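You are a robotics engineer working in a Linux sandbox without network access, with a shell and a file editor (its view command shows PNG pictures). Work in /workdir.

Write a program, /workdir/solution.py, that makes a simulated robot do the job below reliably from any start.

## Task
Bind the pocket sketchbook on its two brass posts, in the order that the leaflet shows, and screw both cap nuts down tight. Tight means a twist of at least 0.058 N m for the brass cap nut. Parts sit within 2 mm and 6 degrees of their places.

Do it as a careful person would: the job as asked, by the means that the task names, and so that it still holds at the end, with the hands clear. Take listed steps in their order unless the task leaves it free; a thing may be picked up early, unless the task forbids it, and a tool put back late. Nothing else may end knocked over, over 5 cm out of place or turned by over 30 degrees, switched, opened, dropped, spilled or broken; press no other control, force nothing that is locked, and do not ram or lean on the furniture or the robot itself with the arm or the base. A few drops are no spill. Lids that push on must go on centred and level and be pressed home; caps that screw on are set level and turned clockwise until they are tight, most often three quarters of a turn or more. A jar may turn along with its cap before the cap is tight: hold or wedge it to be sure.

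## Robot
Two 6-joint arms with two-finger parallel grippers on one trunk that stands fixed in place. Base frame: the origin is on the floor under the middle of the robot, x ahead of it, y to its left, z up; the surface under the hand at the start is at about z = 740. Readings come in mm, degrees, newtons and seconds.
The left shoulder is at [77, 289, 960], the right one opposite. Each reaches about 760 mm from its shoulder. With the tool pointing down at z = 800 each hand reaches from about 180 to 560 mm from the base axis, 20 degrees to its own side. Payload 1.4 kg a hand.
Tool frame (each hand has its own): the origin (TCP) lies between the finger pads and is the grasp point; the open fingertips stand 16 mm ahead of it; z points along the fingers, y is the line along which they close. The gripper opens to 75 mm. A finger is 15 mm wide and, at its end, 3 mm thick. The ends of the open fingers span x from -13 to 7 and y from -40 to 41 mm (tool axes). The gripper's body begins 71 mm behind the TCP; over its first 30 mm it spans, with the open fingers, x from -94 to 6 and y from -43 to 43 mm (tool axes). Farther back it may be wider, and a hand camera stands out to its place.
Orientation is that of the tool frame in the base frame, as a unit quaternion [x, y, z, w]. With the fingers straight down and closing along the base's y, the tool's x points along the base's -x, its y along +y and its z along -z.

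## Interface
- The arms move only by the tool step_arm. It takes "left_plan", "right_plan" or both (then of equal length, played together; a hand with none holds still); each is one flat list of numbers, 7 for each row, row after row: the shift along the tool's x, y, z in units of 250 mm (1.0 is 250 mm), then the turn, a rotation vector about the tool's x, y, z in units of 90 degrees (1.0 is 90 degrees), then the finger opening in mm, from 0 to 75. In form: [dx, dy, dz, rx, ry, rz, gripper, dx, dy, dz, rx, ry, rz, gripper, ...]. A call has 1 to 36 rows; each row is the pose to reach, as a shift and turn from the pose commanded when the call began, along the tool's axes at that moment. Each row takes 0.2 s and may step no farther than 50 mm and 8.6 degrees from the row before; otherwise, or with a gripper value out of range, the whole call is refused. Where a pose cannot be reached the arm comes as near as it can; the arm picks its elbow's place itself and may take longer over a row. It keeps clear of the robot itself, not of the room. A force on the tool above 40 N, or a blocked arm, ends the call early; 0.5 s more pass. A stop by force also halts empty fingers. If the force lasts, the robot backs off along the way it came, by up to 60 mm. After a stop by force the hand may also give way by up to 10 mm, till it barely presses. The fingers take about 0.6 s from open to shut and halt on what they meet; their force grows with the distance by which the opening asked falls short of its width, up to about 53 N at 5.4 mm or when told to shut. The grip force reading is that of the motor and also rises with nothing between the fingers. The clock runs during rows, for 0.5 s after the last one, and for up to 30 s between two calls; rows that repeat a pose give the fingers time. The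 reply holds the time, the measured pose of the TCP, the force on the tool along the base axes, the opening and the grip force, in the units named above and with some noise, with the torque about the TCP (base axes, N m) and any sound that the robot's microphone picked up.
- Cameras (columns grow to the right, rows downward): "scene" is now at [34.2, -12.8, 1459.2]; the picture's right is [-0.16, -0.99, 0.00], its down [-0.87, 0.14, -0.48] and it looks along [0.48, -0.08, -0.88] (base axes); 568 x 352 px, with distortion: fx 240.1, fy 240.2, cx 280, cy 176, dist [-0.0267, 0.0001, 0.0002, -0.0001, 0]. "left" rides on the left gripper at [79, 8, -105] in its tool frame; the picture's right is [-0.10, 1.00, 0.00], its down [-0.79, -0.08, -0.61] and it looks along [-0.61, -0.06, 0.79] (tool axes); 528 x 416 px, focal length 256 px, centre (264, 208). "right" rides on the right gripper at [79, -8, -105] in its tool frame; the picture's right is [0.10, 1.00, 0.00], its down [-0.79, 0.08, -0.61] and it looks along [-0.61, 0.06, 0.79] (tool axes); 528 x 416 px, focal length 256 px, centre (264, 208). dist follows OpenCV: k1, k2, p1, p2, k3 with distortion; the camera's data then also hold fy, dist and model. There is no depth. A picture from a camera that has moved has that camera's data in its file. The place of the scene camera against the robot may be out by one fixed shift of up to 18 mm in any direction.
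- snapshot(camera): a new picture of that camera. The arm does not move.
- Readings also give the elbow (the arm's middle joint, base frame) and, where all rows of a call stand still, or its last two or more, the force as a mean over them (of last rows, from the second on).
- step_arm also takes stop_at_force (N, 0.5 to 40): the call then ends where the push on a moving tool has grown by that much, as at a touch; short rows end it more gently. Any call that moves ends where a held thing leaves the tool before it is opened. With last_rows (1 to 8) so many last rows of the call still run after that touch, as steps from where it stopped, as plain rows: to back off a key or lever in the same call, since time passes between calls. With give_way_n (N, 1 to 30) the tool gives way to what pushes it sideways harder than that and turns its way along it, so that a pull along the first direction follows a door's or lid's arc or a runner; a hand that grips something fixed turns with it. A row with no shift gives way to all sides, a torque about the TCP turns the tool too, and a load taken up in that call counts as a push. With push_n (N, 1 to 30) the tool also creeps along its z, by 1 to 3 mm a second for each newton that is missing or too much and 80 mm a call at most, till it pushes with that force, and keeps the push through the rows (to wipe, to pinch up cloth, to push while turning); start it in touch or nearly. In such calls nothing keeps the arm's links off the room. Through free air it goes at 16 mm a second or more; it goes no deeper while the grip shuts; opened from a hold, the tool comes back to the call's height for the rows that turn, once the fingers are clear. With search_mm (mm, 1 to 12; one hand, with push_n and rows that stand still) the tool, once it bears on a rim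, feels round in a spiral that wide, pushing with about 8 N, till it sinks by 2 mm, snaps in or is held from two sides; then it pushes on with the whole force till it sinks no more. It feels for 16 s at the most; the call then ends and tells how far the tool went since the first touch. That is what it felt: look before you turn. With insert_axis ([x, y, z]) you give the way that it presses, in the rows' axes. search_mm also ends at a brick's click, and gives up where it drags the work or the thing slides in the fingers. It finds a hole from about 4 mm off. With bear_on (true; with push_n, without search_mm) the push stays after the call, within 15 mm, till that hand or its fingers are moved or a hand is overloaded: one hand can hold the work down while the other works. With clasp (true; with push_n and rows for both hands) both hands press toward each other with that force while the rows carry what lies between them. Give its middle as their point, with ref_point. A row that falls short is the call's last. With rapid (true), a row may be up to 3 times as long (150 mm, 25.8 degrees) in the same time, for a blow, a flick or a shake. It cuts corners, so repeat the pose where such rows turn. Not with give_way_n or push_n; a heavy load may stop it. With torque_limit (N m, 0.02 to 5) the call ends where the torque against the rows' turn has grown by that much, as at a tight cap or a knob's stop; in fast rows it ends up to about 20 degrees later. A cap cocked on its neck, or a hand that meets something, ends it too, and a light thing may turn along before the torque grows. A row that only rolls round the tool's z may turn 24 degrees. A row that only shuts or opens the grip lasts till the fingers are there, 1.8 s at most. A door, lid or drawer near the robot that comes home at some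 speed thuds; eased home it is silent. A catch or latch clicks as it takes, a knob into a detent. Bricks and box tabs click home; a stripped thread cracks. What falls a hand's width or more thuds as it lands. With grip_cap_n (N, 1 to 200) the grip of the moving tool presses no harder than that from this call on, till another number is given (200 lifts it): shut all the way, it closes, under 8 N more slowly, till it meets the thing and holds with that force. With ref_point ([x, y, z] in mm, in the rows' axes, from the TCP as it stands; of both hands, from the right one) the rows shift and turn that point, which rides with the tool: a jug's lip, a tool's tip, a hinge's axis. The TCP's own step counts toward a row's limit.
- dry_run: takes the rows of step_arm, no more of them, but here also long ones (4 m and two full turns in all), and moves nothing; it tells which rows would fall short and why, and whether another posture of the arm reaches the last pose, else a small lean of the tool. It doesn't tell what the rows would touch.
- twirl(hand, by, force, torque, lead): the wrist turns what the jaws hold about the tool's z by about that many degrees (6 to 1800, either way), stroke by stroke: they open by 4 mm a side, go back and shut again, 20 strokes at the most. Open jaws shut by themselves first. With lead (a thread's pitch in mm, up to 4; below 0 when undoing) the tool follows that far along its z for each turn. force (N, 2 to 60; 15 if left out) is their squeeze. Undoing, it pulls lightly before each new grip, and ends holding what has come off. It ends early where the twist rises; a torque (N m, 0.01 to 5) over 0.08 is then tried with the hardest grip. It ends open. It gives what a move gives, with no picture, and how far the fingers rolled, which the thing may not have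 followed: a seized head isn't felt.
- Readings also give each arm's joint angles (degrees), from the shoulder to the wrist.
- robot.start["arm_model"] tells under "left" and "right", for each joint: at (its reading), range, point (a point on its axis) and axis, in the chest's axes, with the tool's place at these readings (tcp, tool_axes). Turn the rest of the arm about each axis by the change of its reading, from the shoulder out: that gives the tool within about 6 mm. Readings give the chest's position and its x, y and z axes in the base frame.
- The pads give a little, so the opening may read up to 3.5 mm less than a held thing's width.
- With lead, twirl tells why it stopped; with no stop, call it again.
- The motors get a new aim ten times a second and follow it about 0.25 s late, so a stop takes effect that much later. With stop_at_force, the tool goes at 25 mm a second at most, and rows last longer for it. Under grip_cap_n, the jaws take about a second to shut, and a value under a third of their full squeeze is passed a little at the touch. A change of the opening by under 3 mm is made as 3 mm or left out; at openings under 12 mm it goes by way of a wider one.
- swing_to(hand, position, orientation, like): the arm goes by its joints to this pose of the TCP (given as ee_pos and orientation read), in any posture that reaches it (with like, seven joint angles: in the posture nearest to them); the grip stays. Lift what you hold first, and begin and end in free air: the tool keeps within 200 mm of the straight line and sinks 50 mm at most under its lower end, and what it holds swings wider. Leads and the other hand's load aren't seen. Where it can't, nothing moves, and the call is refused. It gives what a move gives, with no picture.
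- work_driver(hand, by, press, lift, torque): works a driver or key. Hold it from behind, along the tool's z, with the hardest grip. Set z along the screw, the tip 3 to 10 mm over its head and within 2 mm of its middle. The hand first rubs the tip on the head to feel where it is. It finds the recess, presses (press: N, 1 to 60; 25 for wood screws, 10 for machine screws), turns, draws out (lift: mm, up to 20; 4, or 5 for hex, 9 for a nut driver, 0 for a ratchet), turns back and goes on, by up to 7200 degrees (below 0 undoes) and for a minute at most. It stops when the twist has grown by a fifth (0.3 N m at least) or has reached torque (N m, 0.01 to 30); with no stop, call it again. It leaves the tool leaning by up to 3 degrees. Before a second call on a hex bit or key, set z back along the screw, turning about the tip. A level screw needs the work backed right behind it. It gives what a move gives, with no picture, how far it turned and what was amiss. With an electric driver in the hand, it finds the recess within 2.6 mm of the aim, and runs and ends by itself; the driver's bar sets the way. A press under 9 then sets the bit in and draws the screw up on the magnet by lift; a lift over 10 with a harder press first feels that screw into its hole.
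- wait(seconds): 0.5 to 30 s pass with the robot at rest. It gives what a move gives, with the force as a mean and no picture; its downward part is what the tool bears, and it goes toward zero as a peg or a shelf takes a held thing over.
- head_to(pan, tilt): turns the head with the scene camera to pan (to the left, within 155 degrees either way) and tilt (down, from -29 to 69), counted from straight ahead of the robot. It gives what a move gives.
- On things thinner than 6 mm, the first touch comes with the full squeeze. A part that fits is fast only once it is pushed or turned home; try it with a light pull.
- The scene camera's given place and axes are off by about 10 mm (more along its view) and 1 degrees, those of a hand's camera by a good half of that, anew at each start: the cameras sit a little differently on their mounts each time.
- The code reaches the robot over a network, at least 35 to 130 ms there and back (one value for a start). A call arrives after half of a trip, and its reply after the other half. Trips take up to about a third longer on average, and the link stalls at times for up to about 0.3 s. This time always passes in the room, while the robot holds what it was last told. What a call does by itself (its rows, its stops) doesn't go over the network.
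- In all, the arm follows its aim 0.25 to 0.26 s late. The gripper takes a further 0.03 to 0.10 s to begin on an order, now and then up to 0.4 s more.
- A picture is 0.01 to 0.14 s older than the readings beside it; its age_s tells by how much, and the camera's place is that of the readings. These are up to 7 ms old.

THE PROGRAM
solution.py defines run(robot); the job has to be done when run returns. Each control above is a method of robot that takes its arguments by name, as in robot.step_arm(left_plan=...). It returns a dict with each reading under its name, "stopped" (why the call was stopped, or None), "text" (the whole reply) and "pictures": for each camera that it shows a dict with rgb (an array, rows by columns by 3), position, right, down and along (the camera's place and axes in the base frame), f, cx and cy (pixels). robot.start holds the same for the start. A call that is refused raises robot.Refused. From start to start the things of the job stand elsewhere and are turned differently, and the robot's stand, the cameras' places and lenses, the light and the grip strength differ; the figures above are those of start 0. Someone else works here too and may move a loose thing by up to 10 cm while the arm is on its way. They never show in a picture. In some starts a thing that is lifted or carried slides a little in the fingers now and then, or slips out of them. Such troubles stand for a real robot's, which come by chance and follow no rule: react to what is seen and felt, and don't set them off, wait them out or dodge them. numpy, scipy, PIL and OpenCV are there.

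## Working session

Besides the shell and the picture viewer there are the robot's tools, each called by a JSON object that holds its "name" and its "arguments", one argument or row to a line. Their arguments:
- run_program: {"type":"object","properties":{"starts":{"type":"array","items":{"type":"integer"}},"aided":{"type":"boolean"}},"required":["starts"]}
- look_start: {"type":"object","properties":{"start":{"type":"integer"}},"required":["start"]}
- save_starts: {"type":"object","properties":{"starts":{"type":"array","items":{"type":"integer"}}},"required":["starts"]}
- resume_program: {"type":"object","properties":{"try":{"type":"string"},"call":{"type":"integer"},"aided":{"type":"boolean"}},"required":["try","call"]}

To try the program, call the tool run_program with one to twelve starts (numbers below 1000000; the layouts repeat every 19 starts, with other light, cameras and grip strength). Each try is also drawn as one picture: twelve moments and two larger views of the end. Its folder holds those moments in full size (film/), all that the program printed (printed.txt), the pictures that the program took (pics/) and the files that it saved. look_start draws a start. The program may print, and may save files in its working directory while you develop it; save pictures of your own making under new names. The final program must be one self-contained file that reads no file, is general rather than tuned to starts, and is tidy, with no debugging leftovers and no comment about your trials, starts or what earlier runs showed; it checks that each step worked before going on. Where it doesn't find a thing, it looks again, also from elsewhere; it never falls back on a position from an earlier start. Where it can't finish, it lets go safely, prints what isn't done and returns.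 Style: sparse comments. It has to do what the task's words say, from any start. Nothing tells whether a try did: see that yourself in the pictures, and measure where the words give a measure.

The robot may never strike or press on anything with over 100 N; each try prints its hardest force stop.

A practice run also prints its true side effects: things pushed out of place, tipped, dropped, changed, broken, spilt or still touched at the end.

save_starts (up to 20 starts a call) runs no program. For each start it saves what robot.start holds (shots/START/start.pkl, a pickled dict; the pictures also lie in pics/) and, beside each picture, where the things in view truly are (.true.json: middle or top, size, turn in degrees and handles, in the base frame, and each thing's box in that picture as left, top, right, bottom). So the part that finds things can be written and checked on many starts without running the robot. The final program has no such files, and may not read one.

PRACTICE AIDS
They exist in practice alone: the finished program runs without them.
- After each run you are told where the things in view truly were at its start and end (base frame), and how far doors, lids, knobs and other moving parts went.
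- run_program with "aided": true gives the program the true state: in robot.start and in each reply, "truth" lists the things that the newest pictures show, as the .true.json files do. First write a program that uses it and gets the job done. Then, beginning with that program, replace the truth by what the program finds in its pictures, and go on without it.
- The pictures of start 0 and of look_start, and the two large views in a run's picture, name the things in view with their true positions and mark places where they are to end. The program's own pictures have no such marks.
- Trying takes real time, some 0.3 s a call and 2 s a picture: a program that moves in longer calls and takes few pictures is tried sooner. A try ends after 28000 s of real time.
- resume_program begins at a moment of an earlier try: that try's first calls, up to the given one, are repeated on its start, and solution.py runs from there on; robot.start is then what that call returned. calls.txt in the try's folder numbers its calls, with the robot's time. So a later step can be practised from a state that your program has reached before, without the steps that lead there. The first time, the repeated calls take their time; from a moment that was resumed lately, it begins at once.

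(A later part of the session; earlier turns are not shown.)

```bash
cd /workdir; cat dev/p5_binder.py
```

```text
from p4_table import *  # dev
# ---------------------------------------------------------------- stacking

STATIONS = ((270, 320, 950, 0, 0), (350, 300, 950, 0, 16), (330, 40, 930, 0, 16), (260, 60, 950, 0, 0))
MORE_STATIONS = ((260, 400, 890, 10, -8), (430, 390, 890, 5, 16), (380, 240, 890, -15, 12), (400, 110, 890, -35, 20),
                 (260, 150, 890, -30, -8))
BOOK_PLACE = flat(350, 0, TABLE + BACK.thick, 10)
PLATE_FORCE = 32.
THREAD, SWAY = 8., 2 * np.sin(np.arange(19) * np.pi / 3)
PLAY = np.array([.5, .5, 0, 0, 0, 1.7])


def tip_drop(lean):
    """How far the fingertips reach under the TCP."""
    return max(FINGER[[0, 1, 4]] @ (np.sin(np.radians(lean)), 0, np.cos(np.radians(lean))))


def grasp(plate, x, yaw, lean, below):
    """Tool pose in the plate's frame, with the fingertips this far below its underside."""
    return hand_pose(x, 0, tip_drop(lean) - plate.thick - below, yaw, lean)


class Stacker:
    def __init__(self, robot):
        self.link, self.table = Link(robot), Table()
        self.arms = [Arm(self.link, side) for side in ('left', 'right')]
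        self.idle_steps, self.chance = 0, np.random.default_rng(0)

    def whim(self):
        """A random cost that grows while nothing is gained, so that a failed plan is not simply repeated."""
        return self.chance.random() * np.clip(self.idle_steps - 2, 0, 5)

    def other(self, arm):
        return self.arms[arm is self.arms[0]]

    def rise(self, arm):
        here = arm.pose()
        if here[2, 3] < CARRY - 5:
            arm.go(arm.reachable(shift(z=CARRY - here[2, 3]) @ here), 20, 10)

    def park(self, arm):
        home = hand_pose(230, arm.sign * 400, 930)
        if norm((home - arm.pose())[:3, 3]) > 20:
            self.rise(arm)
            arm.go(home, within=12)

    def travel(self, arm, goal, within=4.):
        """Go to a pose over the tops of the things, with the other arm out of the way."""
        if norm((goal - self.other(arm).pose())[:2, 3]) < 330 and not self.other(arm).holding_down:
            self.park(self.other(arm))
        here = arm.pose()
        if norm((goal - here)[:2, 3]) > 25 or abs(wrap(yaw_of(goal) - yaw_of(here))) > 12:
            self.rise(arm)
            if goal[2, 3] < CARRY - 5:
                arm.go(arm.reachable(shift(z=CARRY - goal[2, 3]) @ goal), within=10)
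        arm.go(goal, within=within)

    def survey(self):
        """Look the table over from above till every part is found, or at least the one needed next."""
        table = self.table
        table.seen, table.spots = [], []
        for stations in (STATIONS, MORE_STATIONS):
            for arm in self.arms:
                self.park(self.other(arm))
                arm.grip = 75.
                for x, y, z, yaw, lean in stations[::arm.sign]:
                    self.travel(arm, hand_pose(x, arm.sign * y, z, arm.sign * yaw, lean), 10)
                    view = arm.look()
                    if not arm.calibrated:
                        view = arm.calibrate(view)
                    if arm.calibrated:
                        table.absorb(arm, view)
            missing = table.resolve()
            if table.resolve_nuts() and not missing and all(arm.calibrated for arm in self.arms):
                return
        if not table.boards or missing & set(table.loose()[:1]) or not all(arm.calibrated for arm in self.arms):
            raise Trouble('not all the parts were found')

    def see(self, arm, plate, radius):
        """Measure a plate in view, or the book's top for the back; gives its pose as this arm has to take it."""
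        table, view = self.table, arm.look()
        if plate is BACK and len(table.stack) > 1:
            return self.find_book(arm, view, view.hidden, radius, 1.5) @ shift(z=TABLE + BACK.thick - table.height())
        guess = table.places[plate]
        quality, M, way = settle(view, plate, guess, radius)
        if quality < .9:
            found = [settle(view, plate, guess, radius, leaning=True)]
            found += spot(view, plate, apply(guess, (plate.mid, 0, 0)), 130, leaning=True)[:1] if quality < .75 else []
            quality, M, way = max([(quality, M, way)] + found, key=lambda f: f[0])
        NOTE(view, 'see', M=M, rows=plate.model)  # dev
        LOG('see', plate.name, quality, way, twist(inv(guess) @ view.pose @ M))  # dev
        if quality < .6:
            raise Trouble(f'the {plate.name} is not where it was')
        if plate in table.loose()[:1]:
            M = self.find_posts(arm, view, plate, M)
        if quality > .75 and table.lies_flat(plate, view.pose @ M):
            arm.level_by(view, (M, table.rest(plate, view.pose @ M)))
        return table.put(plate, view.pose @ M)

    def find_posts(self, arm, view, plate, M):
        """If the posts stand through the plate at this camera-frame pose, note the book there and refine the pose."""
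        table = self.table
        if norm((view.pose @ M - table.book())[:2, 3]) > 150:
            return M
        table.stack.append(plate)
        quality, N = self.fit_book(arm, view, view.hidden, levelled(view.pose @ M, table.height()), 14, 1.5)
        tips = apply(N, [(0, side * POST_Y, POST_TOP - table.height() - 2) for side in (1, -1)])
        table.stack.pop()
        LOG('posts?', quality, view.sample(yellowness(view), view.pixels(tips)))  # dev
        if quality < .8 or view.sample(yellowness(view), view.pixels(tips)).min() < .9:
            return M
        table.put(BACK, view.pose @ N)
        return N

    def check_load(self, arm, view, radius=0):
        """Measure how the load sits in the fingers."""
        plate = arm.load
        if not arm.holds():
            raise Trouble(f'the {plate.name} has slipped out')
        if plate is NUT:
            return self.check_nut(arm, view, 2 if radius else .05)
        M, found = view.fit(arm.held, plate.model, 4, (2, 2, 2, 2, 3, 1))
        if radius or share(found) < .8:
            tries = [(M, found)]
            for pitch in (0, -6, 6, -14, 14):
                pivot = shift(*apply(inv(arm.held) @ inv(arm.eye), (0, 0, 10)))
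                poses = [arm.held @ pivot @ turn(y=pitch + d) @ inv(pivot) @ shift(x)
                         for d in (-2, 2) for x in (-5, 0, 5)]
                tries.append(view.fit(view.align(poses, plate.model[::2], 10), plate.model, 4, (3, 3, 3, 3, 4, 1.5)))
                if share(tries[-1][1]) > .85:
                    break
            M, found = max(tries, key=lambda t: share(t[1]))
        NOTE(view, 'held', M=M, rows=plate.model, found=found)  # dev
        if radius or share(found) < .85 or norm(twist(inv(arm.held) @ M)) > .8: LOG('held', share(found), twist(inv(arm.held) @ M))  # dev
        if share(found) < .55:
            raise Trouble(f'the {plate.name} does not sit right in the fingers')
        arm.held = M

    @staticmethod
    def check_nut(arm, view, play):
        starts = [arm.held @ shift(x) for x in (0, -2.5, 2.5)]
        fits = [view.fit(M, nut_outline, 3, (3, .3, play, .1, .1, .1), plain=3) for M in starts]
        M, found = max(fits, key=lambda f: np.nansum(f[1]) - norm((f[0] - arm.held)[:3, 3]))
        NOTE(view, 'held', M=M, rows=nut_outline(M), found=found)  # dev
        LOG('held nut', share(found), np.isfinite(found).sum(), (arm.eye @ M)[:3, 3], 'free', (arm.eye @ view.fit(M, nut_outline, 3, (9, .3, 9, .1, .1, .1), plain=3)[0])[:3, 3])  # dev
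        if share(found) > .6:
            arm.held = M

    def pick(self, arm, plate, G):
        """Take a plate, or the book by its back, by the long edges; gives False if it lies elsewhere than planned."""
        table = self.table
        W = planned = table.places[plate]
        single = plate is not BACK or len(table.stack) == 1
        over = shift(z=0 if single else table.height() - W[2, 3])
        arm.grip = 75.
        for back, radius in ((75, 24), (30, 8)):
            self.travel(arm, arm.reachable(W @ over @ G @ shift(z=-back)))
            W = self.see(arm, plate, radius)
            moved = twist(inv(planned) @ W)
            if norm(moved[:2]) > 30 or abs(moved[5]) > 10 or arm.access(W @ G) < -2:
                return False
        if plate is not BACK and table.over_posts(W) and self.seat(arm, plate, W):
            return False
        arm.go(W @ G @ shift(z=-12), 15, 3)
        arm.move(W @ G, 4)
        LOG('down', twist(inv(W @ G) @ arm.pose()), arm.read('wrist_force'))  # dev
        width = arm.fingers(0., PLATE_FORCE)
        LOG('width', width, arm.read('finger_force'))  # dev
        if abs(width - plate.width) > 4:
            raise Trouble(f'the fingers missed the {plate.name}')
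        arm.load, arm.held = plate, inv(arm.pose() @ arm.eye) @ W
        arm.go(arm.reachable(shift(z=25 if single else 12) @ arm.pose()), 8, 8)
        if single:
            self.check_load(arm, arm.look(), 10)
        return True

    @staticmethod
    def let_go(arm, opening=75.):
        arm.fingers(opening)
        arm.load = None
        arm.go(arm.reachable(arm.pose() @ shift(z=-45)), 10, 8)

    def set_down(self, arm, W):
        """Lay the load flat at this pose."""
        plate = arm.load
        G = arm.eye @ arm.held
        if plate is BACK and len(self.table.stack) > 1 and norm((arm.pose() @ G - W)[:2, 3]) < 200:
            arm.go(shift(z=14) @ W @ inv(G), 12)
        else:
            self.travel(arm, arm.reachable(shift(z=25) @ W @ inv(G)))
        if plate is not BACK or len(self.table.stack) == 1:
            self.check_load(arm, arm.look())
        G = arm.eye @ arm.held
        arm.move(shift(z=max(0, self.tips_below(arm) - 1.5)) @ W @ inv(G), 5)
        self.let_go(arm)
        self.table.places[plate] = W

    @staticmethod
    def tips_below(arm):
        """How far the fingertips reach under the load."""
        return -apply(inv(arm.eye @ arm.held), FINGER[[0, 4]])[:, 2].min() - arm.load.thick

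    # Grips and places

    def grips(self, plate, xs, yaws, leans):
        """The workable grips on a plate where it lies: (cost, arm, tool pose in the plate's frame)."""
        W = self.table.places[plate]
        relief = grown(self.table.relief(plate)[0], 4)
        bottom = W[2, 3] - plate.thick
        below = 3.5 if bottom > RIBS - 2 else 1.
        out = []
        for x in xs:
            beside = apply(W, [(x + dx, y, 0) for dx in (-8, 8) for y in (-40, 40)])
            blocked = np.clip(under(relief, beside).max() - bottom, 0, 8)
            for yaw in yaws:
                for lean in leans:
                    G = grasp(plate, x, yaw, lean, below)
                    for arm in self.arms:
                        room = arm.access(W @ G)
                        if room > 2:
                            out.append((blocked + 3 * ramp(room, 12, 2) + abs(lean - 6) / 8 + self.whim(), arm, G))
        return sorted(out, key=lambda g: g[0])

    def threading_room(self, arm, W, G):
        return min(arm.room(W @ G), arm.room(self.table.book() @ shift(z=POST_TOP + 12 - self.table.height()) @ G))

    def free_places(self, plate):
        """Level poses with flat, empty ground under the plate and the fingers."""
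        relief, known = self.table.relief(plate)
        high, low = grown(relief, 12), -grown(-relief, 4)
        ground = np.array([(x, y, 0) for x in np.linspace(-80, 90, 15) for y in np.linspace(-36, 36, 7)])
        middles = np.array([(x, y, 0) for x in range(220, 600, 15) for y in range(-480, 481, 15)], float)
        middles = middles[under(known, middles) > 0]
        out = []
        for yaw in range(-180, 180, 10):
            points = middles[:, None] + ground @ rot((0, 0, yaw)).T
            z = under(high, points).max(1)
            free = (z <= BOARD) & (z == under(low, points).min(1)) & under(known, points).all(1)
            out += [flat(x, y, floor + plate.thick, yaw) @ shift(-plate.mid)
                    for (x, y, _), floor in zip(middles[free], z[free])]
        return out

    def relocate(self, plate, badness, gain=0.):
        """Lay a plate down in the best place that one grip allows; gives False if none is better by this much."""
        bare = plate is not BACK or len(self.table.stack) == 1
        balance = 50 if plate is BACK and bare else plate.mid
        grips = self.grips(plate, (30, 50, 70, 90, 110, 135), (0, 180), range(-26, 31, 8) if bare else (-4, 6, 16))
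        grips = [(cost + abs(G[0, 3] - balance) / 20, arm, G) for cost, arm, G in grips]
        grips = sorted(grips, key=lambda g: g[0])[:40]
        limit, best = badness(self.table.places[plate]) - gain, (np.inf,)
        for bad, W in sorted(((badness(W), W) for W in self.free_places(plate)), key=lambda p: p[0]):
            for cost, arm, G in grips:
                if bad >= limit or bad + cost >= best[0]:
                    break
                if arm.access(W @ G) > 5:
                    best = bad + cost, arm, G, W
        if len(best) == 1:
            return False
        _, arm, G, W = best
        LOG('relocate', plate.name, best[0], arm.side, G[0, 3], twist(G @ DOWN)[3:], 'to', W[:3, 3], yaw_of(W))  # dev
        if self.pick(arm, plate, G):
            self.set_down(arm, W)
            self.see(arm, plate, 16)
        return True

    @staticmethod
    def book_badness(W):
        miss = twist(inv(BOOK_PLACE) @ W)
        return norm(miss[:2]) / 10 + abs(miss[5]) / 3

    def turning_badness(self, W):
        """How ill a plate at this pose can be taken from the side of its holes."""
        room = max(arm.room(W @ hand_pose(30, 0, 8, 0, 12)) for arm in self.arms)
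        return max(0, 22 - room) / 2 + norm(W[:2, 3] - (380, 0)) / 400

    # Threading

    def look_at_book(self, arm):
        """A picture, and its mask of all that hides the book."""
        view = arm.look()
        hidden = view.hidden.copy()
        if arm.load:
            self.check_load(arm, view)
            view.cover(hidden, apply(arm.held, arm.load.box), 2)
        return view, hidden

    def hide_nuts(self, view, M, hidden):
        hidden = hidden.copy()
        for side in self.table.turns:
            view.cover(hidden, apply(M, self.table.nut(side) + NUT_SHAPE), 3)
        return hidden

    def fit_book(self, arm, view, hidden, guess, radius, tilt):
        """Fit the top of the stack and its posts or nuts near a world pose: (quality, camera-frame pose)."""
        table = self.table
        top = table.stack[-1]
        outline = top.outline[top.outline[:, 0] < (100 if self.other(arm).holding_down else 200)]
        guess = inv(view.pose) @ guess
        nearest = np.clip(inv(guess)[0, 3], -HOLE_IN, outline[:, 0].max())
        marks = np.vstack([outline[abs(outline[:, 0] - nearest) < 80][::2], table.heads(guess), table.end_edges(guess)])
        weight = .3 if table.turns else .4 * ramp(POST_TOP - table.height(), 0, 20)
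        tries = []
        for yaw in (0, -4, 4, -8, 8):
            poses = [guess @ shift(nearest, 0, z) @ turn(z=yaw) @ shift(-nearest) for z in (-6, -3, 0, 3, 6)]
            M = view.align(poses, marks, radius, hidden)
            rows = outline[view.sees(view.trace(M, outline)[0], self.hide_nuts(view, M, 0 * hidden))]
            M, found = view.fit(M, lambda N: np.vstack([rows, table.heads(N)]), 4, (4, 4, 4, tilt, tilt, 3),
                                hidden=hidden, plain=3)
            edges, tips = np.split(found, [len(rows)])
            tries.append(((1 - weight) * share(edges) + weight * share(tips if np.isfinite(tips).any() else edges), M))
            tries[-1] += (np.vstack([rows, table.heads(M)]), found, share(edges), share(tips))  # dev
            if tries[-1][0] > (.88 if radius > 10 else .8):
                break
        _t = max(tries, key=lambda t: t[0]); NOTE(view, 'book', M=_t[1], rows=_t[2], found=_t[3])  # dev
        LOG('book', _t[0], _t[4], _t[5], len(tries), twist(inv(guess) @ _t[1])); tries = [t[:2] for t in tries]  # dev
        return max(tries, key=lambda t: t[0])

    def find_book(self, arm, view, hidden, radius, tilt=.25):
        """Measure the book; gives the pose of its top as this arm has to take it."""
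        table, top = self.table, self.table.stack[-1]
        fits = [self.fit_book(arm, view, hidden, table.book(), radius, tilt)]
        if fits[0][0] < .72:
            fits.append(self.fit_book(arm, view, hidden, table.book(), 60, tilt))
        if max(f[0] for f in fits) < .72:
            view.hidden = hidden
            for _, W in candidates(view, top, apply(table.book(), (top.mid, 0, 0)), 130, 2.5)[:2]:
                W = W if W[:3, 0] @ table.book()[:3, 0] > 0 else top.reversed(W)
                fits.append(self.fit_book(arm, view, hidden, W, 14, tilt))
        quality, M = max(fits, key=lambda f: f[0])
        if quality < .65:
            raise Trouble('the book is not where it was')
        if quality > .75:
            arm.level_by(view, (M, table.height()))
        return table.put(top, view.pose @ M)

    def lowerings(self, arm, place, aside, nudges):
        """Bring the load over the post tips, to this place in the book's frame, and down on them, again and again.
        Yields the load's height over the tips, and the tool's pose as a function of that height."""
        table, load = self.table, arm.load
        top, height = table.stack[-1], POST_TOP - table.height()
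        book, seat, nudge = table.book(), np.eye(4), 0

        def goal(gap):
            return book @ place @ shift(nudge, 0, height + gap + load.thick)

        def over(gap, x=0):
            return goal(gap) @ shift(x) @ inv(arm.eye @ arm.held)

        def track():
            nonlocal book
            view, hidden = self.look_at_book(arm)
            M = inv(view.pose) @ book @ seat
            hidden = hide_posts(view, M, height, self.hide_nuts(view, M, hidden))
            spread = (1.2, 1.5, .5, .15, .15, .5)
            fits = [view.fit(M, top.outline, 4, spread, hidden=hidden, plain=3)]
            if share(fits[0][1]) < .92:
                fits += [view.fit(M @ shift(*d), top.outline, 4, spread, hidden=hidden, plain=3)
                         for d in ((0, -2.5), (0, 2.5), (-1.5, -2), (1.5, -2), (-1.5, 2), (1.5, 2))]
            M, found = max(fits, key=lambda f: np.nansum(f[1]) - 2 * np.sum(f[1] == 0))
            NOTE(view, 'top', M=M, rows=top.outline, found=found)  # dev
            _d = twist(inv(book @ seat) @ view.pose @ M)[[0, 1, 2, 5]]  # dev
            book = view.pose @ M @ inv(seat)
            LOG('track', share(found), int(np.isfinite(found).sum()), _d, 'E', twist(inv(goal(0)) @ view.pose @ arm.held), arm.read('wrist_force'))  # dev
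            return twist(inv(goal(0)) @ view.pose @ arm.held)

        tilt = 1.5 if height > 25 else .25
        self.travel(arm, arm.reachable(over(45, aside / 2)))
        book = self.find_book(arm, *self.look_at_book(arm), 30, tilt)
        for nudge in nudges:
            arm.stroke(over(8 if aside else 15, aside))
            view, hidden = self.look_at_book(arm)
            book = self.find_book(arm, view, hidden, 8, tilt)
            M = inv(view.pose) @ book
            hidden = self.hide_nuts(view, M, hidden)
            behind = hide_posts(view, M, height, hidden.copy())
            T = view.fit(M, top.outline, 2.5, (1, 1, .2, .1, .1, 1), hidden=behind, plain=3)[0]
            P = view.fit(T, posts(height), 2.5, (.4, .4, .05, .05, .05, 1.2), hidden=hidden, plain=3)[0]
            seat = untwist(np.clip(twist(inv(P) @ T), -PLAY, PLAY))
            book = view.pose @ T @ inv(seat)
            for k in range(6):
                arm.stroke(over(4.5))
                miss = track()
                centred = norm(miss[:2]) + .3 * abs(miss[5]) < (1.2 if k else .5)
                if centred and abs(miss[2] - 4.5) < 2 and norm(miss[3:5]) < 1.5:
                    break
            arm.plunge(over(4.5), 10.5)
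            gap = track()[2]
            table.put(top, book)
            yield gap, over
            arm.stroke(over(8))
        raise Trouble(f'the {load.name} does not go on')

    def thread(self, arm):
        """Lower the held plate over both posts, swaying it past the ledge under their threads, and let it go."""
        table, plate = self.table, arm.load
        over = next(over for gap, over in self.lowerings(arm, np.eye(4), 15, (0, 0, .7, -.7, 0)) if gap < -2.5)
        rest = max(self.tips_below(arm), 0) + 3 - (POST_TOP - table.height())
        deep = max(rest, -THREAD - 5)
        for _ in range(4 if deep < -THREAD - 2 else 0):
            arm.follow([over(gap, x) for gap, x in zip(np.linspace(-5, deep, len(SWAY)), SWAY)], 0.)
            LOG('sway', plate.name, deep, (arm.pose() - over(deep))[:3, 3], arm.read('wrist_force'))  # dev
            if (arm.pose() - over(deep))[2, 3] < 2:
                arm.move(over(min(rest + 3, deep)), 3)
                break
        LOG('release', self.tips_below(arm), rest, (arm.pose() - over(rest))[:3, 3], arm.read('wrist_force'))  # dev
        table.places[plate] = table.book() @ shift(z=plate.thick)
        self.let_go(arm)
        W = self.see(arm, plate, 16)
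        if table.over_posts(W):
            self.seat(arm, plate, W)

    def seat(self, arm, plate, W):
        """Add a plate that lies over the posts to the stack, rubbing it down if it hangs; tells whether it is down."""
        table = self.table
        ledge = POST_TOP - THREAD - table.height()
        for rubs in range(4):
            rise = W[2, 3] - plate.thick - table.height()
            LOG('seat', plate.name, rubs, rise, twist(W @ inv(levelled(W)))[3:])  # dev
            if rise < np.clip(ledge / 2, 2, 7) and (rubs or ledge > 8):
                table.stack.append(plate)
                del table.places[plate]
                table.put(plate, W)
                return True
            if rubs == 3 or rise > ledge + 5:
                return False
            self.rub(arm, levelled(W))
            W = self.see(arm, plate, 16)

    def rub(self, arm, W):
        """Rub a plate to and fro between its holes with the shut fingers."""
        lookout = arm.pose()
        lean = max((4, 12, 19, 26), key=lambda a: min(arm.room(W @ hand_pose(10, 0, 16, 0, a)), 15) - a / 10)
        touch = hand_pose(10, 0, tip_drop(lean), 0, lean)
        arm.fingers(0.)
        self.travel(arm, W @ shift(z=6) @ touch, 3)
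        arm.follow([W @ shift(1.5 * x, 0, z) @ touch for x, z in zip(SWAY, np.linspace(2, -5, len(SWAY)))], 0.)
        LOG('rub', lean, (arm.pose() - W @ touch)[:3, 3], arm.read('wrist_force'))  # dev
        self.travel(arm, lookout)
        arm.fingers(75.)

    def stack_next(self):
        """One step toward the next layer."""
        plate = self.table.loose()[0]
        if self.book_badness(self.table.places[BACK]) > 6 and self.relocate(BACK, self.book_badness, 3):
            return
        W = self.table.places[plate]
        grips = [g for g in self.grips(plate, (30,), (0,), (12, 19, 26)) if self.threading_room(g[1], W, g[2]) > 4]
        if grips:
            _, arm, G = grips[0]
            if self.pick(arm, plate, G):
                self.thread(arm)
        elif not self.relocate(plate, self.turning_badness):
            raise Trouble(f'the {plate.name} cannot be reached')
```

```bash
cd /workdir; cat dev/p6_nuts.py
```

```text
from p5_binder import *  # dev
# ---------------------------------------------------------------- the nuts

NUT_FORCE, TIGHT_FORCE, HOLD_FORCE = 20., 60., 25.
NUT_DEPTH, OVER_COVER, STROKE, STROKE_OPENING = 11., 20., 70, 26.
# Twists (N m) of a nut that bears firmly on the cover and of one at its stop; 0.058 is asked for.
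FIRM, STOPPED = .14, .3
PATIENCE = 30
LEANS = (-34, -26, -16, -8, 0, 8, 16, 24, 32, 40)
HOLD = hand_pose(138, 0, tip_drop(30) - sum(plate.thick for plate in (BACK,) + ORDER), 180, 30)
# Fingertips, then the other low points of the hand.
TIPS = np.array([(x, y, z) for x, z in ((5.6, 16), (-6.8, 14.1), (-14, 6)) for y in (-20, -12, 12, 20)])
BULK = np.array([(x, y, z) for x, z in ((-50, -36), (-94, -71), (-96, -150), (96, -92), (7, -45))
                 for y in (-45, 0, 45)])


def nut_grip(X, yaw, lean=0):
    return hand_pose(*X, yaw, lean) @ shift(z=-NUT_DEPTH)


def nut_height(pitch):
    """How high the middle of a nut with this pitch is over the ground."""
    return nut_extent(abs(np.sin(np.radians(pitch))), abs(np.cos(np.radians(pitch))))


def post_grip(book, side, heading):
    """Tool pose round the nut on a post, with the fingertips just over the cover."""
    return levelled(book) @ hand_pose(0, side * POST_Y, OVER_COVER, heading)


def intrusion(relief, M, points):
    P = apply(M, points)
    return np.maximum(under(relief, P) - P[:, 2], 0)


class Binder(Stacker):
    def sight(self, arm, X, radius):
        """The loose nut that shows best near a place, or None."""
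        view = arm.look()
        view.hidden = self.hide_nuts(view, inv(view.pose) @ self.table.book(), view.hidden)
        spots = [view.on_level(view.project(P), X[2]) for _, P in brass_spots(view)[:6] if norm((P - X)[:2]) < radius]
        best = min((Sighting(view, P) for P in [X] + spots), key=lambda s: s.misfit.min() + norm(s.X - X) / 150)
        NOTE(view, 'nut', M=inv(view.pose) @ frame(rot(np.degrees(np.cross(UP, AXES[best.misfit.argmin()])) * 1.2), best.X), rows=NUT_SHAPE[36:72:3])  # dev
        LOG('sight', best.misfit.min(), best.misfit[0], best.X, norm(best.X - X), len(spots))  # dev
        return best if best.misfit.min() < 3 and best.misfit[0] < 5 else None

    def inspect(self, X):
        """Look at a loose nut from three sides: its middle and the way to its closed end, or None."""
        sightings = []
        for roll in (-60, 0, 60, 0, -60):
            arm = min(self.arms, key=lambda arm: norm(X - arm.base))
            arm.grip = 75.
            self.travel(arm, arm.reachable(nut_grip(X, arm.azimuth(X) + roll) @ shift(z=-50)), 8)
            seen = self.sight(arm, X, 130)
            if seen:
                sightings = [s for s in sightings if norm(np.cross(seen.X - s.X, s.ray)) < 12] + [seen]
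                X = seen.X
            elif not roll and not sightings:
                return None
            if len(sightings) >= 3:
                break
        if len(sightings) < 2:
            return None
        across = [np.eye(3) - np.outer(s.ray, s.ray) for s in sightings]
        X = np.linalg.solve(sum(across) + .02 * np.eye(3), sum(A @ s.X for A, s in zip(across, sightings)) + .02 * X)
        misfit = np.mean([s.misfit for s in sightings], 0)
        axis = AXES[np.argmin(misfit + .4 * ((AXES[:, 2] > .05) & (AXES[:, 2] < 1)))]
        closed = sum(s.closed_end(axis) for s in sightings)
        LOG('triangulated', X)  # dev
        X[2] = np.clip(self.table.floor(X) + nut_height(np.degrees(np.arccos(axis[2]))), X[2] - 4, X[2] + 1)
        X[:2] = np.mean([s.view.on_level(s.view.project(s.X), X[2]) for s in sightings], 0)[:2]
        LOG('inspect', X, axis, misfit.min(), misfit[0], closed, self.table.floor(X))  # dev
        return (X, axis if closed >= 0 else -axis) if misfit.min() < 2.8 else None

    def nut_grips(self, X, axis):
        """The workable grips on a loose nut: (cost, arm, yaw, lean, the nut's pitch toward the camera)."""
        relief = self.table.relief(X)[0]
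        soft, wide = blur(relief, 1.5), grown(relief, 8)
        out = []
        for yaw in range(-180, 180, 10):
            ahead, aside, up = rot((0, 0, -yaw)) @ axis
            for lean in LEANS if abs(aside) < .28 else ():
                G = nut_grip(X, yaw, lean)
                crowding = under(soft, apply(G, TIPS)).mean() - TABLE + intrusion(wide + 4, G, BULK).max()
                for arm in self.arms:
                    room = arm.access(G)
                    if room > 2:
                        cost = crowding + 4 * abs(aside) + 3 * ramp(room, 14, 2) + abs(arm.joints(G)[5]) / 100
                        out.append((cost + self.whim(), arm, yaw, lean, np.degrees(np.arctan2(-ahead, up))))
        return sorted(out, key=lambda g: g[0])

    def nut_places(self, arm, X, lean):
        """The best flat, free and handy place to let go of a nut with this lean: (cost, point, yaw)."""
        relief, known = self.table.relief(X)
        high, low, wide = grown(relief, 28), -grown(-relief, 28), grown(relief, 8)
        points = np.array([(x, y, 0) for x in range(300, 540, 15) for y in range(-450, 451, 15)], float)
        points[:, 2] = under(high, points)
        safe = under(cv2.erode(known, round_kernel(30 / CELL)), points) > 0
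        points = points[safe & (points[:, 2] <= BOARD) & (points[:, 2] == under(low, points))]
        costs = abs(norm((points - arm.base)[:, :2]) - 340) / 40 + norm((points - X)[:, :2]) / 150
        for k in np.argsort(costs)[:150]:
            for roll in (0, -30, 30, -60, 60):
                P, yaw = points[k] + 9.5 * UP, arm.azimuth(points[k]) + roll
                G = nut_grip(P, yaw, lean)
                if arm.access(G) > 6 and not intrusion(wide + 4, G, BULK).any():
                    return costs[k], points[k], yaw
        return np.inf, None, None

    def take_nut(self, arm, X, yaw, lean):
        arm.grip = 36.
        self.travel(arm, arm.reachable(nut_grip(X, yaw, lean) @ shift(z=-32)))
        for back in (15, 0, 0, 0):
            seen = self.sight(arm, X, 30 if back else 12)
            if not seen:
                return False
            X = seen.view.on_level(seen.view.project(seen.X), X[2])
            x, y, z = apply(inv(arm.pose()), X)
            LOG('  in tool', x, y, z, arm.read('wrist_force'))  # dev
            if abs(x) < 2.5 and abs(y) < 3.5 and z < NUT_DEPTH + (9 if arm.presses() else 2):
                break
            arm.stroke(nut_grip(X, yaw, lean) @ shift(z=-back), .6)
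        if not arm.presses():
            arm.plunge(nut_grip(X, yaw, lean), 3)
        x, _, z = apply(inv(arm.pose()), X)
        LOG('  touch', x, z, arm.read('wrist_force'))  # dev
        arm.load, arm.held = NUT, inv(arm.eye) @ shift(x, 0, np.clip(z, 9.5, 15)) @ DOWN
        arm.fingers(0., NUT_FORCE)
        LOG('width', arm.read('opening'))  # dev
        if not arm.holds():
            raise Trouble('the fingers missed the nut')
        arm.go(arm.reachable(shift(z=25) @ arm.pose()), 8, 8)
        if not lean:
            self.check_load(arm, arm.look(), 1)
        return True

    def put_nut(self, arm, P, yaw, lean, pitch):
        """Let the nut down on the ground at P; it stands up by itself if it is nearer upright than lying."""
        goal = hand_pose(*P + nut_height(pitch) * UP, yaw, lean) @ shift(*-(arm.eye @ arm.held)[:3, 3])
        self.travel(arm, arm.reachable(shift(z=22) @ goal))
        if not arm.holds():
            raise Trouble('the nut has slipped out')
        arm.stroke(shift(z=6) @ goal, .6)
        arm.plunge(shift(z=6) @ goal, 8)
        LOG('put', twist(inv(goal) @ arm.pose()), arm.read('wrist_force'))  # dev
        arm.fingers(26.)
        self.let_go(arm, 40.)
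        self.table.nuts.insert(0, P + NUT_HALF * UP)

    @staticmethod
    def stroke_room(arm, book, side, heading):
        return min(arm.access(post_grip(book, side, heading - k * STROKE)) for k in (0, .5, 1))

    def best_post(self, arm):
        """The bare post and the heading, counted from the book's, with the most room and the best view, or None."""
        options = []
        for side in self.table.bare():
            for heading in range(-170, 180, 10):
                room = self.stroke_room(arm, self.table.book(), side, heading)
                if room > 4:
                    options.append((min(room, 14) - abs(abs(heading) - 100) / 12 + side * arm.sign, side, heading))
        return max(options)[1:] if options else None

    def cap_next(self):
        """One step toward setting a nut on a bare post."""
        table = self.table
        if not table.nuts:
            self.survey()
            if not table.nuts:
                raise Trouble('no loose nut was found')
        X = table.nuts.pop(0)
        found = self.inspect(X)
        if not found:
            table.no_nuts.append(X)
            return
        X, axis = found
        table.nuts = [X] + [P for P in table.nuts if norm((P - X)[:2]) > 45]
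        grips = self.nut_grips(X, axis)
        if not grips:
            raise Trouble('the nut cannot be reached')
        direct = [g for g in grips if g[3] == 0 and g[0] < grips[0][0] + 4]
        if axis[2] > .97 and direct:
            _, arm, yaw, _, _ = direct[0]
            post = self.best_post(arm)
            if not post and not self.relocate(BACK, self.book_badness, 1):
                raise Trouble('the posts cannot be reached')
            if post and self.take_nut(arm, X, yaw, 0):
                del table.nuts[0]
                self.set_on(arm, *post)
            return
        places = {(arm, lean): self.nut_places(arm, X, lean) for arm in {g[1] for g in grips} for lean in LEANS}

        def badness(grip, lean):
            pitch = abs(wrap(grip[4] - grip[3] + lean))
            toppling = pitch / 8 + 8 * ramp(pitch, 35, 50)
            return grip[0] + places[grip[1], lean][0] + toppling + (abs(grip[3]) + abs(lean)) / 40

        grip, after = min(((grip, lean) for grip in grips for lean in LEANS), key=lambda option: badness(*option))
        _, arm, yaw, lean, pitch = grip
        _, P, heading = places[arm, after]
        LOG('right', arm.side, yaw, lean, pitch, 'to', P, heading, after, badness(grip, after))  # dev
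        if P is None:
            raise Trouble('there is no place to stand the nut up')
        if self.take_nut(arm, X, yaw, lean):
            del table.nuts[0]
            self.put_nut(arm, P, heading, after, pitch - lean + after)

    def approach(self, arm, side, heading):
        """Measure the book from above at both ends of a stroke."""
        for h in (heading - STROKE, heading):
            self.travel(arm, arm.reachable(shift(z=60) @ post_grip(self.table.book(), side, h)))
            book = self.find_book(arm, *self.look_at_book(arm), 30, 1.5)
        return book

    def set_on(self, arm, side, heading):
        """Set the held nut on a post and start it on the thread."""
        table = self.table
        self.approach(arm, side, heading)
        nudges = (0, -1.2, 1.2, 0, -2.4, 2.4)
        if QUICK == 'miss': nudges = (3.5 * side,) + nudges  # dev
        for _ in self.lowerings(arm, flat(0, side * POST_Y, 0, heading), 0, nudges):
            arm.load, table.turns[side] = None, 0
            self.twist_nut(arm, side, (arm.eye @ arm.held)[:3, 3], NUT_FORCE, 1)
            if self.is_fast(arm, side):
                break
            arm.load = NUT
            del table.turns[side]
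        self.let_go(arm, STROKE_OPENING)
        arm.fingers(75.)
        self.see(arm, BACK, 24)

    def is_fast(self, arm, side):
        """Pull lightly: tells whether the cover round a post comes along with the nut in the fingers."""
        before, start = arm.look(), arm.pose()
        arm.move(shift(z=12) @ start, 3)
        uv = before.project(apply(self.table.book(), [(x, side * y, 0) for x in range(-12, 25) for y in range(-6, 30)]))
        uv = uv[before.sees(uv, before.cover(before.hidden, apply(arm.held, NUT.box), 3))]
        likeness = np.corrcoef([view.detail(uv).ravel() for view in (before, arm.look())])[0, 1]
        LOG('pull', likeness, len(uv), (arm.pose() - start)[:3, 3], TRUTH(self))  # dev
        if likeness < .7:
            return False
        arm.move(start, 3)
        return True

    def twist_nut(self, arm, side, place, force, parts):
        """Grip the nut at this place in the tool and turn it clockwise by a stroke; gives the twists felt."""
        pivot = apply(arm.pose(), place)
        start, twists = shift(*-pivot - 1.5 * UP) @ arm.pose() @ shift(y=place[1]), []
        for angles in np.linspace((0, 1), (parts - 1, parts), parts) * STROKE / parts:
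            angles = np.linspace(*angles, int(STROKE / parts / 8) + 2)
            arm.follow([shift(*pivot) @ turn(z=-a) @ start for a in angles], 0., grip_cap_n=force)
            if abs(arm.read('opening') - NUT.width) > 3:
                del self.table.turns[side]
                raise Trouble('the nut is not on its post')
            self.table.turns[side] += STROKE / parts
            readings = [arm.read('torque')[2]]
            while len(readings) < 3 and np.mean(readings) > STOPPED:
                readings.append(arm.link.call('wait', seconds=.5)[f'{arm.side}_torque'][2])
            twists.append(np.mean(readings))
            LOG('  twist', np.array(readings), (arm.joints(arm.aim) - arm.joints(arm.reading()))[5], arm.read('finger_force'), arm.read('wrist_force'), twist(inv(shift(*pivot) @ turn(z=-angles[-1]) @ start) @ arm.pose())[:3])  # dev
            if twists[-1] > STOPPED:
                break
        return twists

    def turn_back(self, arm, side, heading):
        """Open the fingers a little and turn them back round the nut."""
        book = self.table.book()
        now = wrap(yaw_of(arm.pose()) + 180 - yaw_of(book))
        headings = np.linspace(now, heading, int(abs(heading - now) / 8) + 2)
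        arm.follow([post_grip(book, side, h) for h in headings], STROKE_OPENING)

    def straddle(self, arm, side, heading):
        """Get the nut on a post between the open fingers; gives its place in the tool."""
        for _ in range(5):
            book = self.find_book(arm, *self.look_at_book(arm), 10)
            place = apply(inv(arm.pose()), apply(book, (0, side * POST_Y, OVER_COVER - NUT_DEPTH)))
            LOG('  post in tool', place, book[:2, 3], yaw_of(book))  # dev
            if (abs(place - NUT_DEPTH * UP) < (2.5, 2.5, 2)).all():
                return place
            arm.move(post_grip(book, side, heading), 5)
        raise Trouble('the fingers do not get round the nut')

    def screw_down(self, arm, side, heading):
        """Turn a nut, stroke by stroke, till it stops or has long been bearing firmly on the cover."""
        table, firm = self.table, []
        arm.grip = STROKE_OPENING
        arm.move(shift(z=22) @ post_grip(self.approach(arm, side, heading), side, heading), 8)
        for _ in range(9 * 360 // STROKE):
            nearly_down = table.nut(side)[2] < NUT_HALF + .1
            place = self.straddle(arm, side, heading)
            twists = self.twist_nut(arm, side, place, *((TIGHT_FORCE, 4) if nearly_down else (NUT_FORCE, 1)))
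            LOG('turns', side, table.turns[side], table.book()[:3, 3], yaw_of(table.book()), TRUTH(self))  # dev
            self.turn_back(arm, side, heading)
            if QUICK and _ == 1: table.tight.add(side); self.rise(arm); table.nut = lambda s: Table.nut(SimpleNamespace(tight=(), turns=table.turns), s); return  # dev
            if twists[-1] > STOPPED or nearly_down and np.mean(twists) > FIRM:
                firm.append(max(twists))
            if twists[-1] > STOPPED or len(firm) == 6:
                break
        else:
            raise Trouble('the nut does not get tight')
        arm.go(shift(z=25) @ arm.pose(), 8)
        if self.nut_gap(arm, side) > 2.5:
            raise Trouble('the nut has jammed above the cover')
        print(f'A nut is down on the cover and tight at {max(firm):.2f} N m.')
        table.tight.add(side)
        self.rise(arm)

    def nut_gap(self, arm, side):
        view, hidden = self.look_at_book(arm)
        seated = inv(view.pose) @ self.find_book(arm, view, hidden, 10) @ shift(0, side * POST_Y, NUT_HALF)
        fits = [view.fit(seated @ shift(z=z), nut_outline, 3, (.3, .3, 3, .3, .3, .1), plain=3) for z in (0, 2, 4)]
        M, found = max(fits, key=lambda f: share(f[1]))
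        NOTE(view, 'nut', M=M, rows=nut_outline(M), found=found)  # dev
        LOG('nut gap', share(found), (inv(seated) @ M)[:3, 3])  # dev
        return (inv(seated) @ M)[2, 3]

    def roles(self, W):
        """For the book at this pose: (badness, the arm that turns, its heading). The other clamps the far end."""
        book = levelled(W, self.table.height())
        arm, heading = (self.arms[1], -80) if yaw_of(book) > 0 else (self.arms[0], 150)
        if abs(abs(yaw_of(book)) - 95) > 40:
            return 99, arm, heading
        room = min(self.other(arm).access(book @ HOLD), *(self.stroke_room(arm, book, s, heading) for s in (1, -1)))
        return max(20 - room, 0) + norm((book - self.table.book())[:2, 3]) / 100, arm, heading

    def clamp(self, holder):
        """Square the layers and hold the book by its far end."""
        book, holder.grip = self.table.book(), 75.
        for back, radius in ((90, 30), (50, 8)):
            self.travel(holder, holder.reachable(book @ HOLD @ shift(z=-back)))
            book = self.find_book(holder, *self.look_at_book(holder), radius, 1.5)
        holder.go(book @ HOLD @ shift(z=-12), 15, 3)
        holder.move(book @ HOLD, 4)
        width = holder.fingers(0., HOLD_FORCE)
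        LOG('clamp', width, twist(inv(book @ HOLD) @ holder.pose()), holder.read('wrist_force'))  # dev
        if abs(width - COVER.width + .5) > 2.5:
            raise Trouble('the layers could not be squared')
        holder.holding_down = True

    def tighten(self):
        """One step toward two tight nuts."""
        table = self.table
        badness, arm, heading = self.roles(table.places[BACK])
        if badness > 14:
            if not self.relocate(BACK, lambda W: self.roles(W)[0], 1):
                raise Trouble('there is no place to hold the book')
            return
        holder = self.other(arm)
        self.park(arm)
        self.clamp(holder)
        for side in {1, -1} - table.tight:
            self.screw_down(arm, side, heading)
        self.park(arm)
        holder.holding_down = False
        self.let_go(holder)

    def next_step(self):
        if self.table.loose():
            self.stack_next()
        elif self.table.bare():
            self.cap_next()
        else:
            self.tighten()

    def lay_aside(self, arm):
        """Lay the load down in a free place or, failing that, straight below."""
        try:
            self.rise(arm)
            if arm.load is NUT:
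                _, P, yaw = self.nut_places(arm, arm.pose()[:3, 3], 0)
                if P is None:
                    raise Trouble('there is no place for the nut')
                self.put_nut(arm, P, yaw, 0, 0)
            else:
                G, here = inv(arm.eye @ arm.held), arm.pose() @ arm.eye @ arm.held
                places = sorted(self.free_places(arm.load), key=lambda W: norm(twist(inv(here) @ W)))
                self.set_down(arm, next((W for W in places if arm.access(W @ G) > 5), self.table.places[arm.load]))
        except Trouble:
            if arm.holds():
                arm.move(shift(z=TABLE + 16 - arm.pose()[2, 3]) @ arm.pose(), 5, stop_at_force=6)

    def clear_hands(self):
        """Lay down what is held, let go, and take both arms out of the way."""
        for arm in sorted(self.arms, key=lambda arm: arm.holding_down):
            if arm.holds():
                self.lay_aside(arm)
            arm.load, arm.holding_down = None, False
            if arm.grip == 0:
                self.let_go(arm, min(arm.read('opening') + 14, 75.))
            self.park(arm)

    def progress(self):
        return len(self.table.stack) + len(self.table.turns) + len(self.table.tight)

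    def missing(self):
        table = self.table
        return [f'the {plate.name} is not on the posts' for plate in table.loose()] + (
            [f'{2 - len(table.tight)} of the 2 nuts not tight'] if len(table.tight) < 2 else [])

    def work(self):
        """Go on step by step, with a new look at everything after each trouble, till done or stuck."""
        lost, best = True, 0
        if RESTORE(self, (BACK, NUT) + ORDER): lost = False  # dev
        while self.missing() and self.idle_steps < PATIENCE:
            try:
                if lost:
                    self.clear_hands()
                    self.survey()
                    lost = False
                CKPT(self)  # dev
                if QUICK == 'miss' and not self.table.bare() or QUICK == 'stack' and not self.table.loose() or self.link.now['time'] > (1300 if QUICK else 2800): break  # dev
                self.next_step()
            except (Trouble, self.link.robot.Refused, ValueError, cv2.error) as trouble:
                print(f'Taking a new look, as {trouble}.')
                LOG('TROUBLE', trouble); TRACE()  # dev
                lost = True
            except Exception: SAVE(); raise  # dev
            self.idle_steps = 0 if self.progress() > best else self.idle_steps + 1
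            best = max(best, self.progress())


def run(robot):
    PATCH(robot)  # dev
    binder = Binder(robot)
    binder.work()
    SAVE()  # dev
    try:
        binder.clear_hands()
    except (Trouble, robot.Refused) as trouble:
        print(f'The hands could not be cleared: {trouble}.')
    print('Not done: ' + '; '.join(binder.missing()) + '.' if binder.missing() else 'The sketchbook is bound.')
```

```bash
cd /workdir; ls runs | tail -14; grep -n -B22 -A3 "do not get round" runs/039_start52/log.txt | cut -c1-200 | head -60; cat dev/build.py
```

```text
037_start44
038_start10
039_start41
039_start43
039_start46
039_start47
039_start48
039_start49
039_start50
039_start51
039_start52
039_start53
039_start57
039_start63
312-p132 c406 book 0.9 0.91 0.89 1 [ 4.54  0.06  0.65 -0.06  1.01  0.11]
313-p132 c406   level left [0.99 0.2 ] 2.13 had [-0.18  1.37 -0.57]
314-p132 c406 clamp 55.1 [-3.22  2.91 -1.6  -0.4  -0.58  0.19] [-0.7, -0.6, 2.3]
315-p133 c411 book 0.93 0.92 0.96 1 [-8.13 -0.34  1.29 -0.54 -0.53 -2.26]
316-p133 c411   level right [-0.59  0.47] -1.18 had [-0.14 -1.68 -0.01]
317-p134 c413 book 0.98 0.98 0.96 1 [-1.16 -0.94 -0.22 -1.16  1.06 -0.68]
318-p134 c413   level right [0.94 1.26] 0.59 had [-0.23 -1.96 -0.11]
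319-p135 c415 book 0.95 0.96 0.94 1 [-0.17  0.26  0.47 -0.01 -0.15  0.28]
320-p135 c415   level right [-0.15 -0.01] -0.47 had [ 0.06 -1.65  0.05]
321-p135 c415   post in tool [-1.24 -1.8  32.18] [336.85  -9.85] 95.66
322-p136 c417 book 0.97 1.0 0.91 1 [-0.51 -0.79  1.21  0.2  -0.15 -0.17]
323-p136 c417   level right [-0.13 -0.21] -1.28 had [-0.05 -1.73 -0.12]
324-p136 c417   post in tool [-0.94 -1.14  8.8 ] [337.72 -10.29] 95.49
325-p137 c419 book 0.96 0.97 0.94 1 [-0.51 -0.26  0.86  0.14 -0.19  0.03]
326-p137 c419   level right [-0.18 -0.16] -0.9 had [-0.1  -1.86 -0.74]
327-p137 c419   post in tool [-0.58 -0.44  7.48] [338.04 -10.79] 95.53
328-p138 c421 book 0.96 0.97 0.94 1 [ 0.26  0.48  0.44  0.11 -0.18  0.04]
329-p138 c421   level right [-0.17 -0.13] -0.48 had [-0.16 -1.89 -0.93]
330-p138 c421   post in tool [-0.25  0.45  8.81] [337.54 -10.59] 95.57
331-p139 c423 book 0.94 0.95 0.94 1 [ 1.04  1.28  0.86  0.17 -0.04  0.17]
332-p139 c423   level right [-0.03 -0.17] -0.91 had [-0.18 -1.9  -0.77]
333-p139 c423   post in tool [0.25 0.79 8.93] [336.18  -9.66] 95.74
334:p139 c423 TROUBLE the fingers do not get round the nut
335-p139 c423 straddle < screw_down < tighten < next_step < work
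336-p147 c447   found painted cover [330.  62. 777.] 1.39
337-p147 c447 nuts 0.47@368,-9 0.11@313,146 0.11@340,-23 0.10@362,219 0.10@380,-192 0.10@383,-299
import sys,re,glob
final='final' in sys.argv
extra=[a for a in sys.argv[1:] if a.endswith('.py')]
out=[]
for f in sorted(glob.glob('/workdir/dev/p[0-9]_*.py'))+extra:
    L=[l for l in open(f).read().split('\n') if not re.match(r'from p\d_\w+ import',l) and not (final and l.rstrip().endswith('# dev'))]
    out.append('\n'.join(L).strip('\n'))
s='\n\n\n'.join(out)+'\n'
if not final: s=open('/workdir/dev/devhooks.py').read()+s.replace("        reply = getattr(self.robot, name)(**args)\n","        self.n = getattr(self,'n',0)+1\n        reply = getattr(self.robot, name)(**args)\n")
for a in sys.argv[1:]:
    if '@' in a:
        import pickle,base64
        r,c=a.split('@'); s=s.replace('_STATE=None','_STATE=%r'%base64.b64encode(pickle.load(open(f'/workdir/runs/{r}/ckpt.pkl','rb'))[int(c)]))
if 'quick' in sys.argv: s=s.replace('_b.QUICK=False','_b.QUICK=True')
if 'stack' in sys.argv: s=s.replace('_b.QUICK=False','_b.QUICK="stack"')
if 'miss' in sys.argv: s=s.replace('_b.QUICK=False','_b.QUICK="miss"')
compile(s,'solution.py','exec')
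open('/workdir/solution.py','w').write(s); print(len(s.split('\n')),'lines')
```

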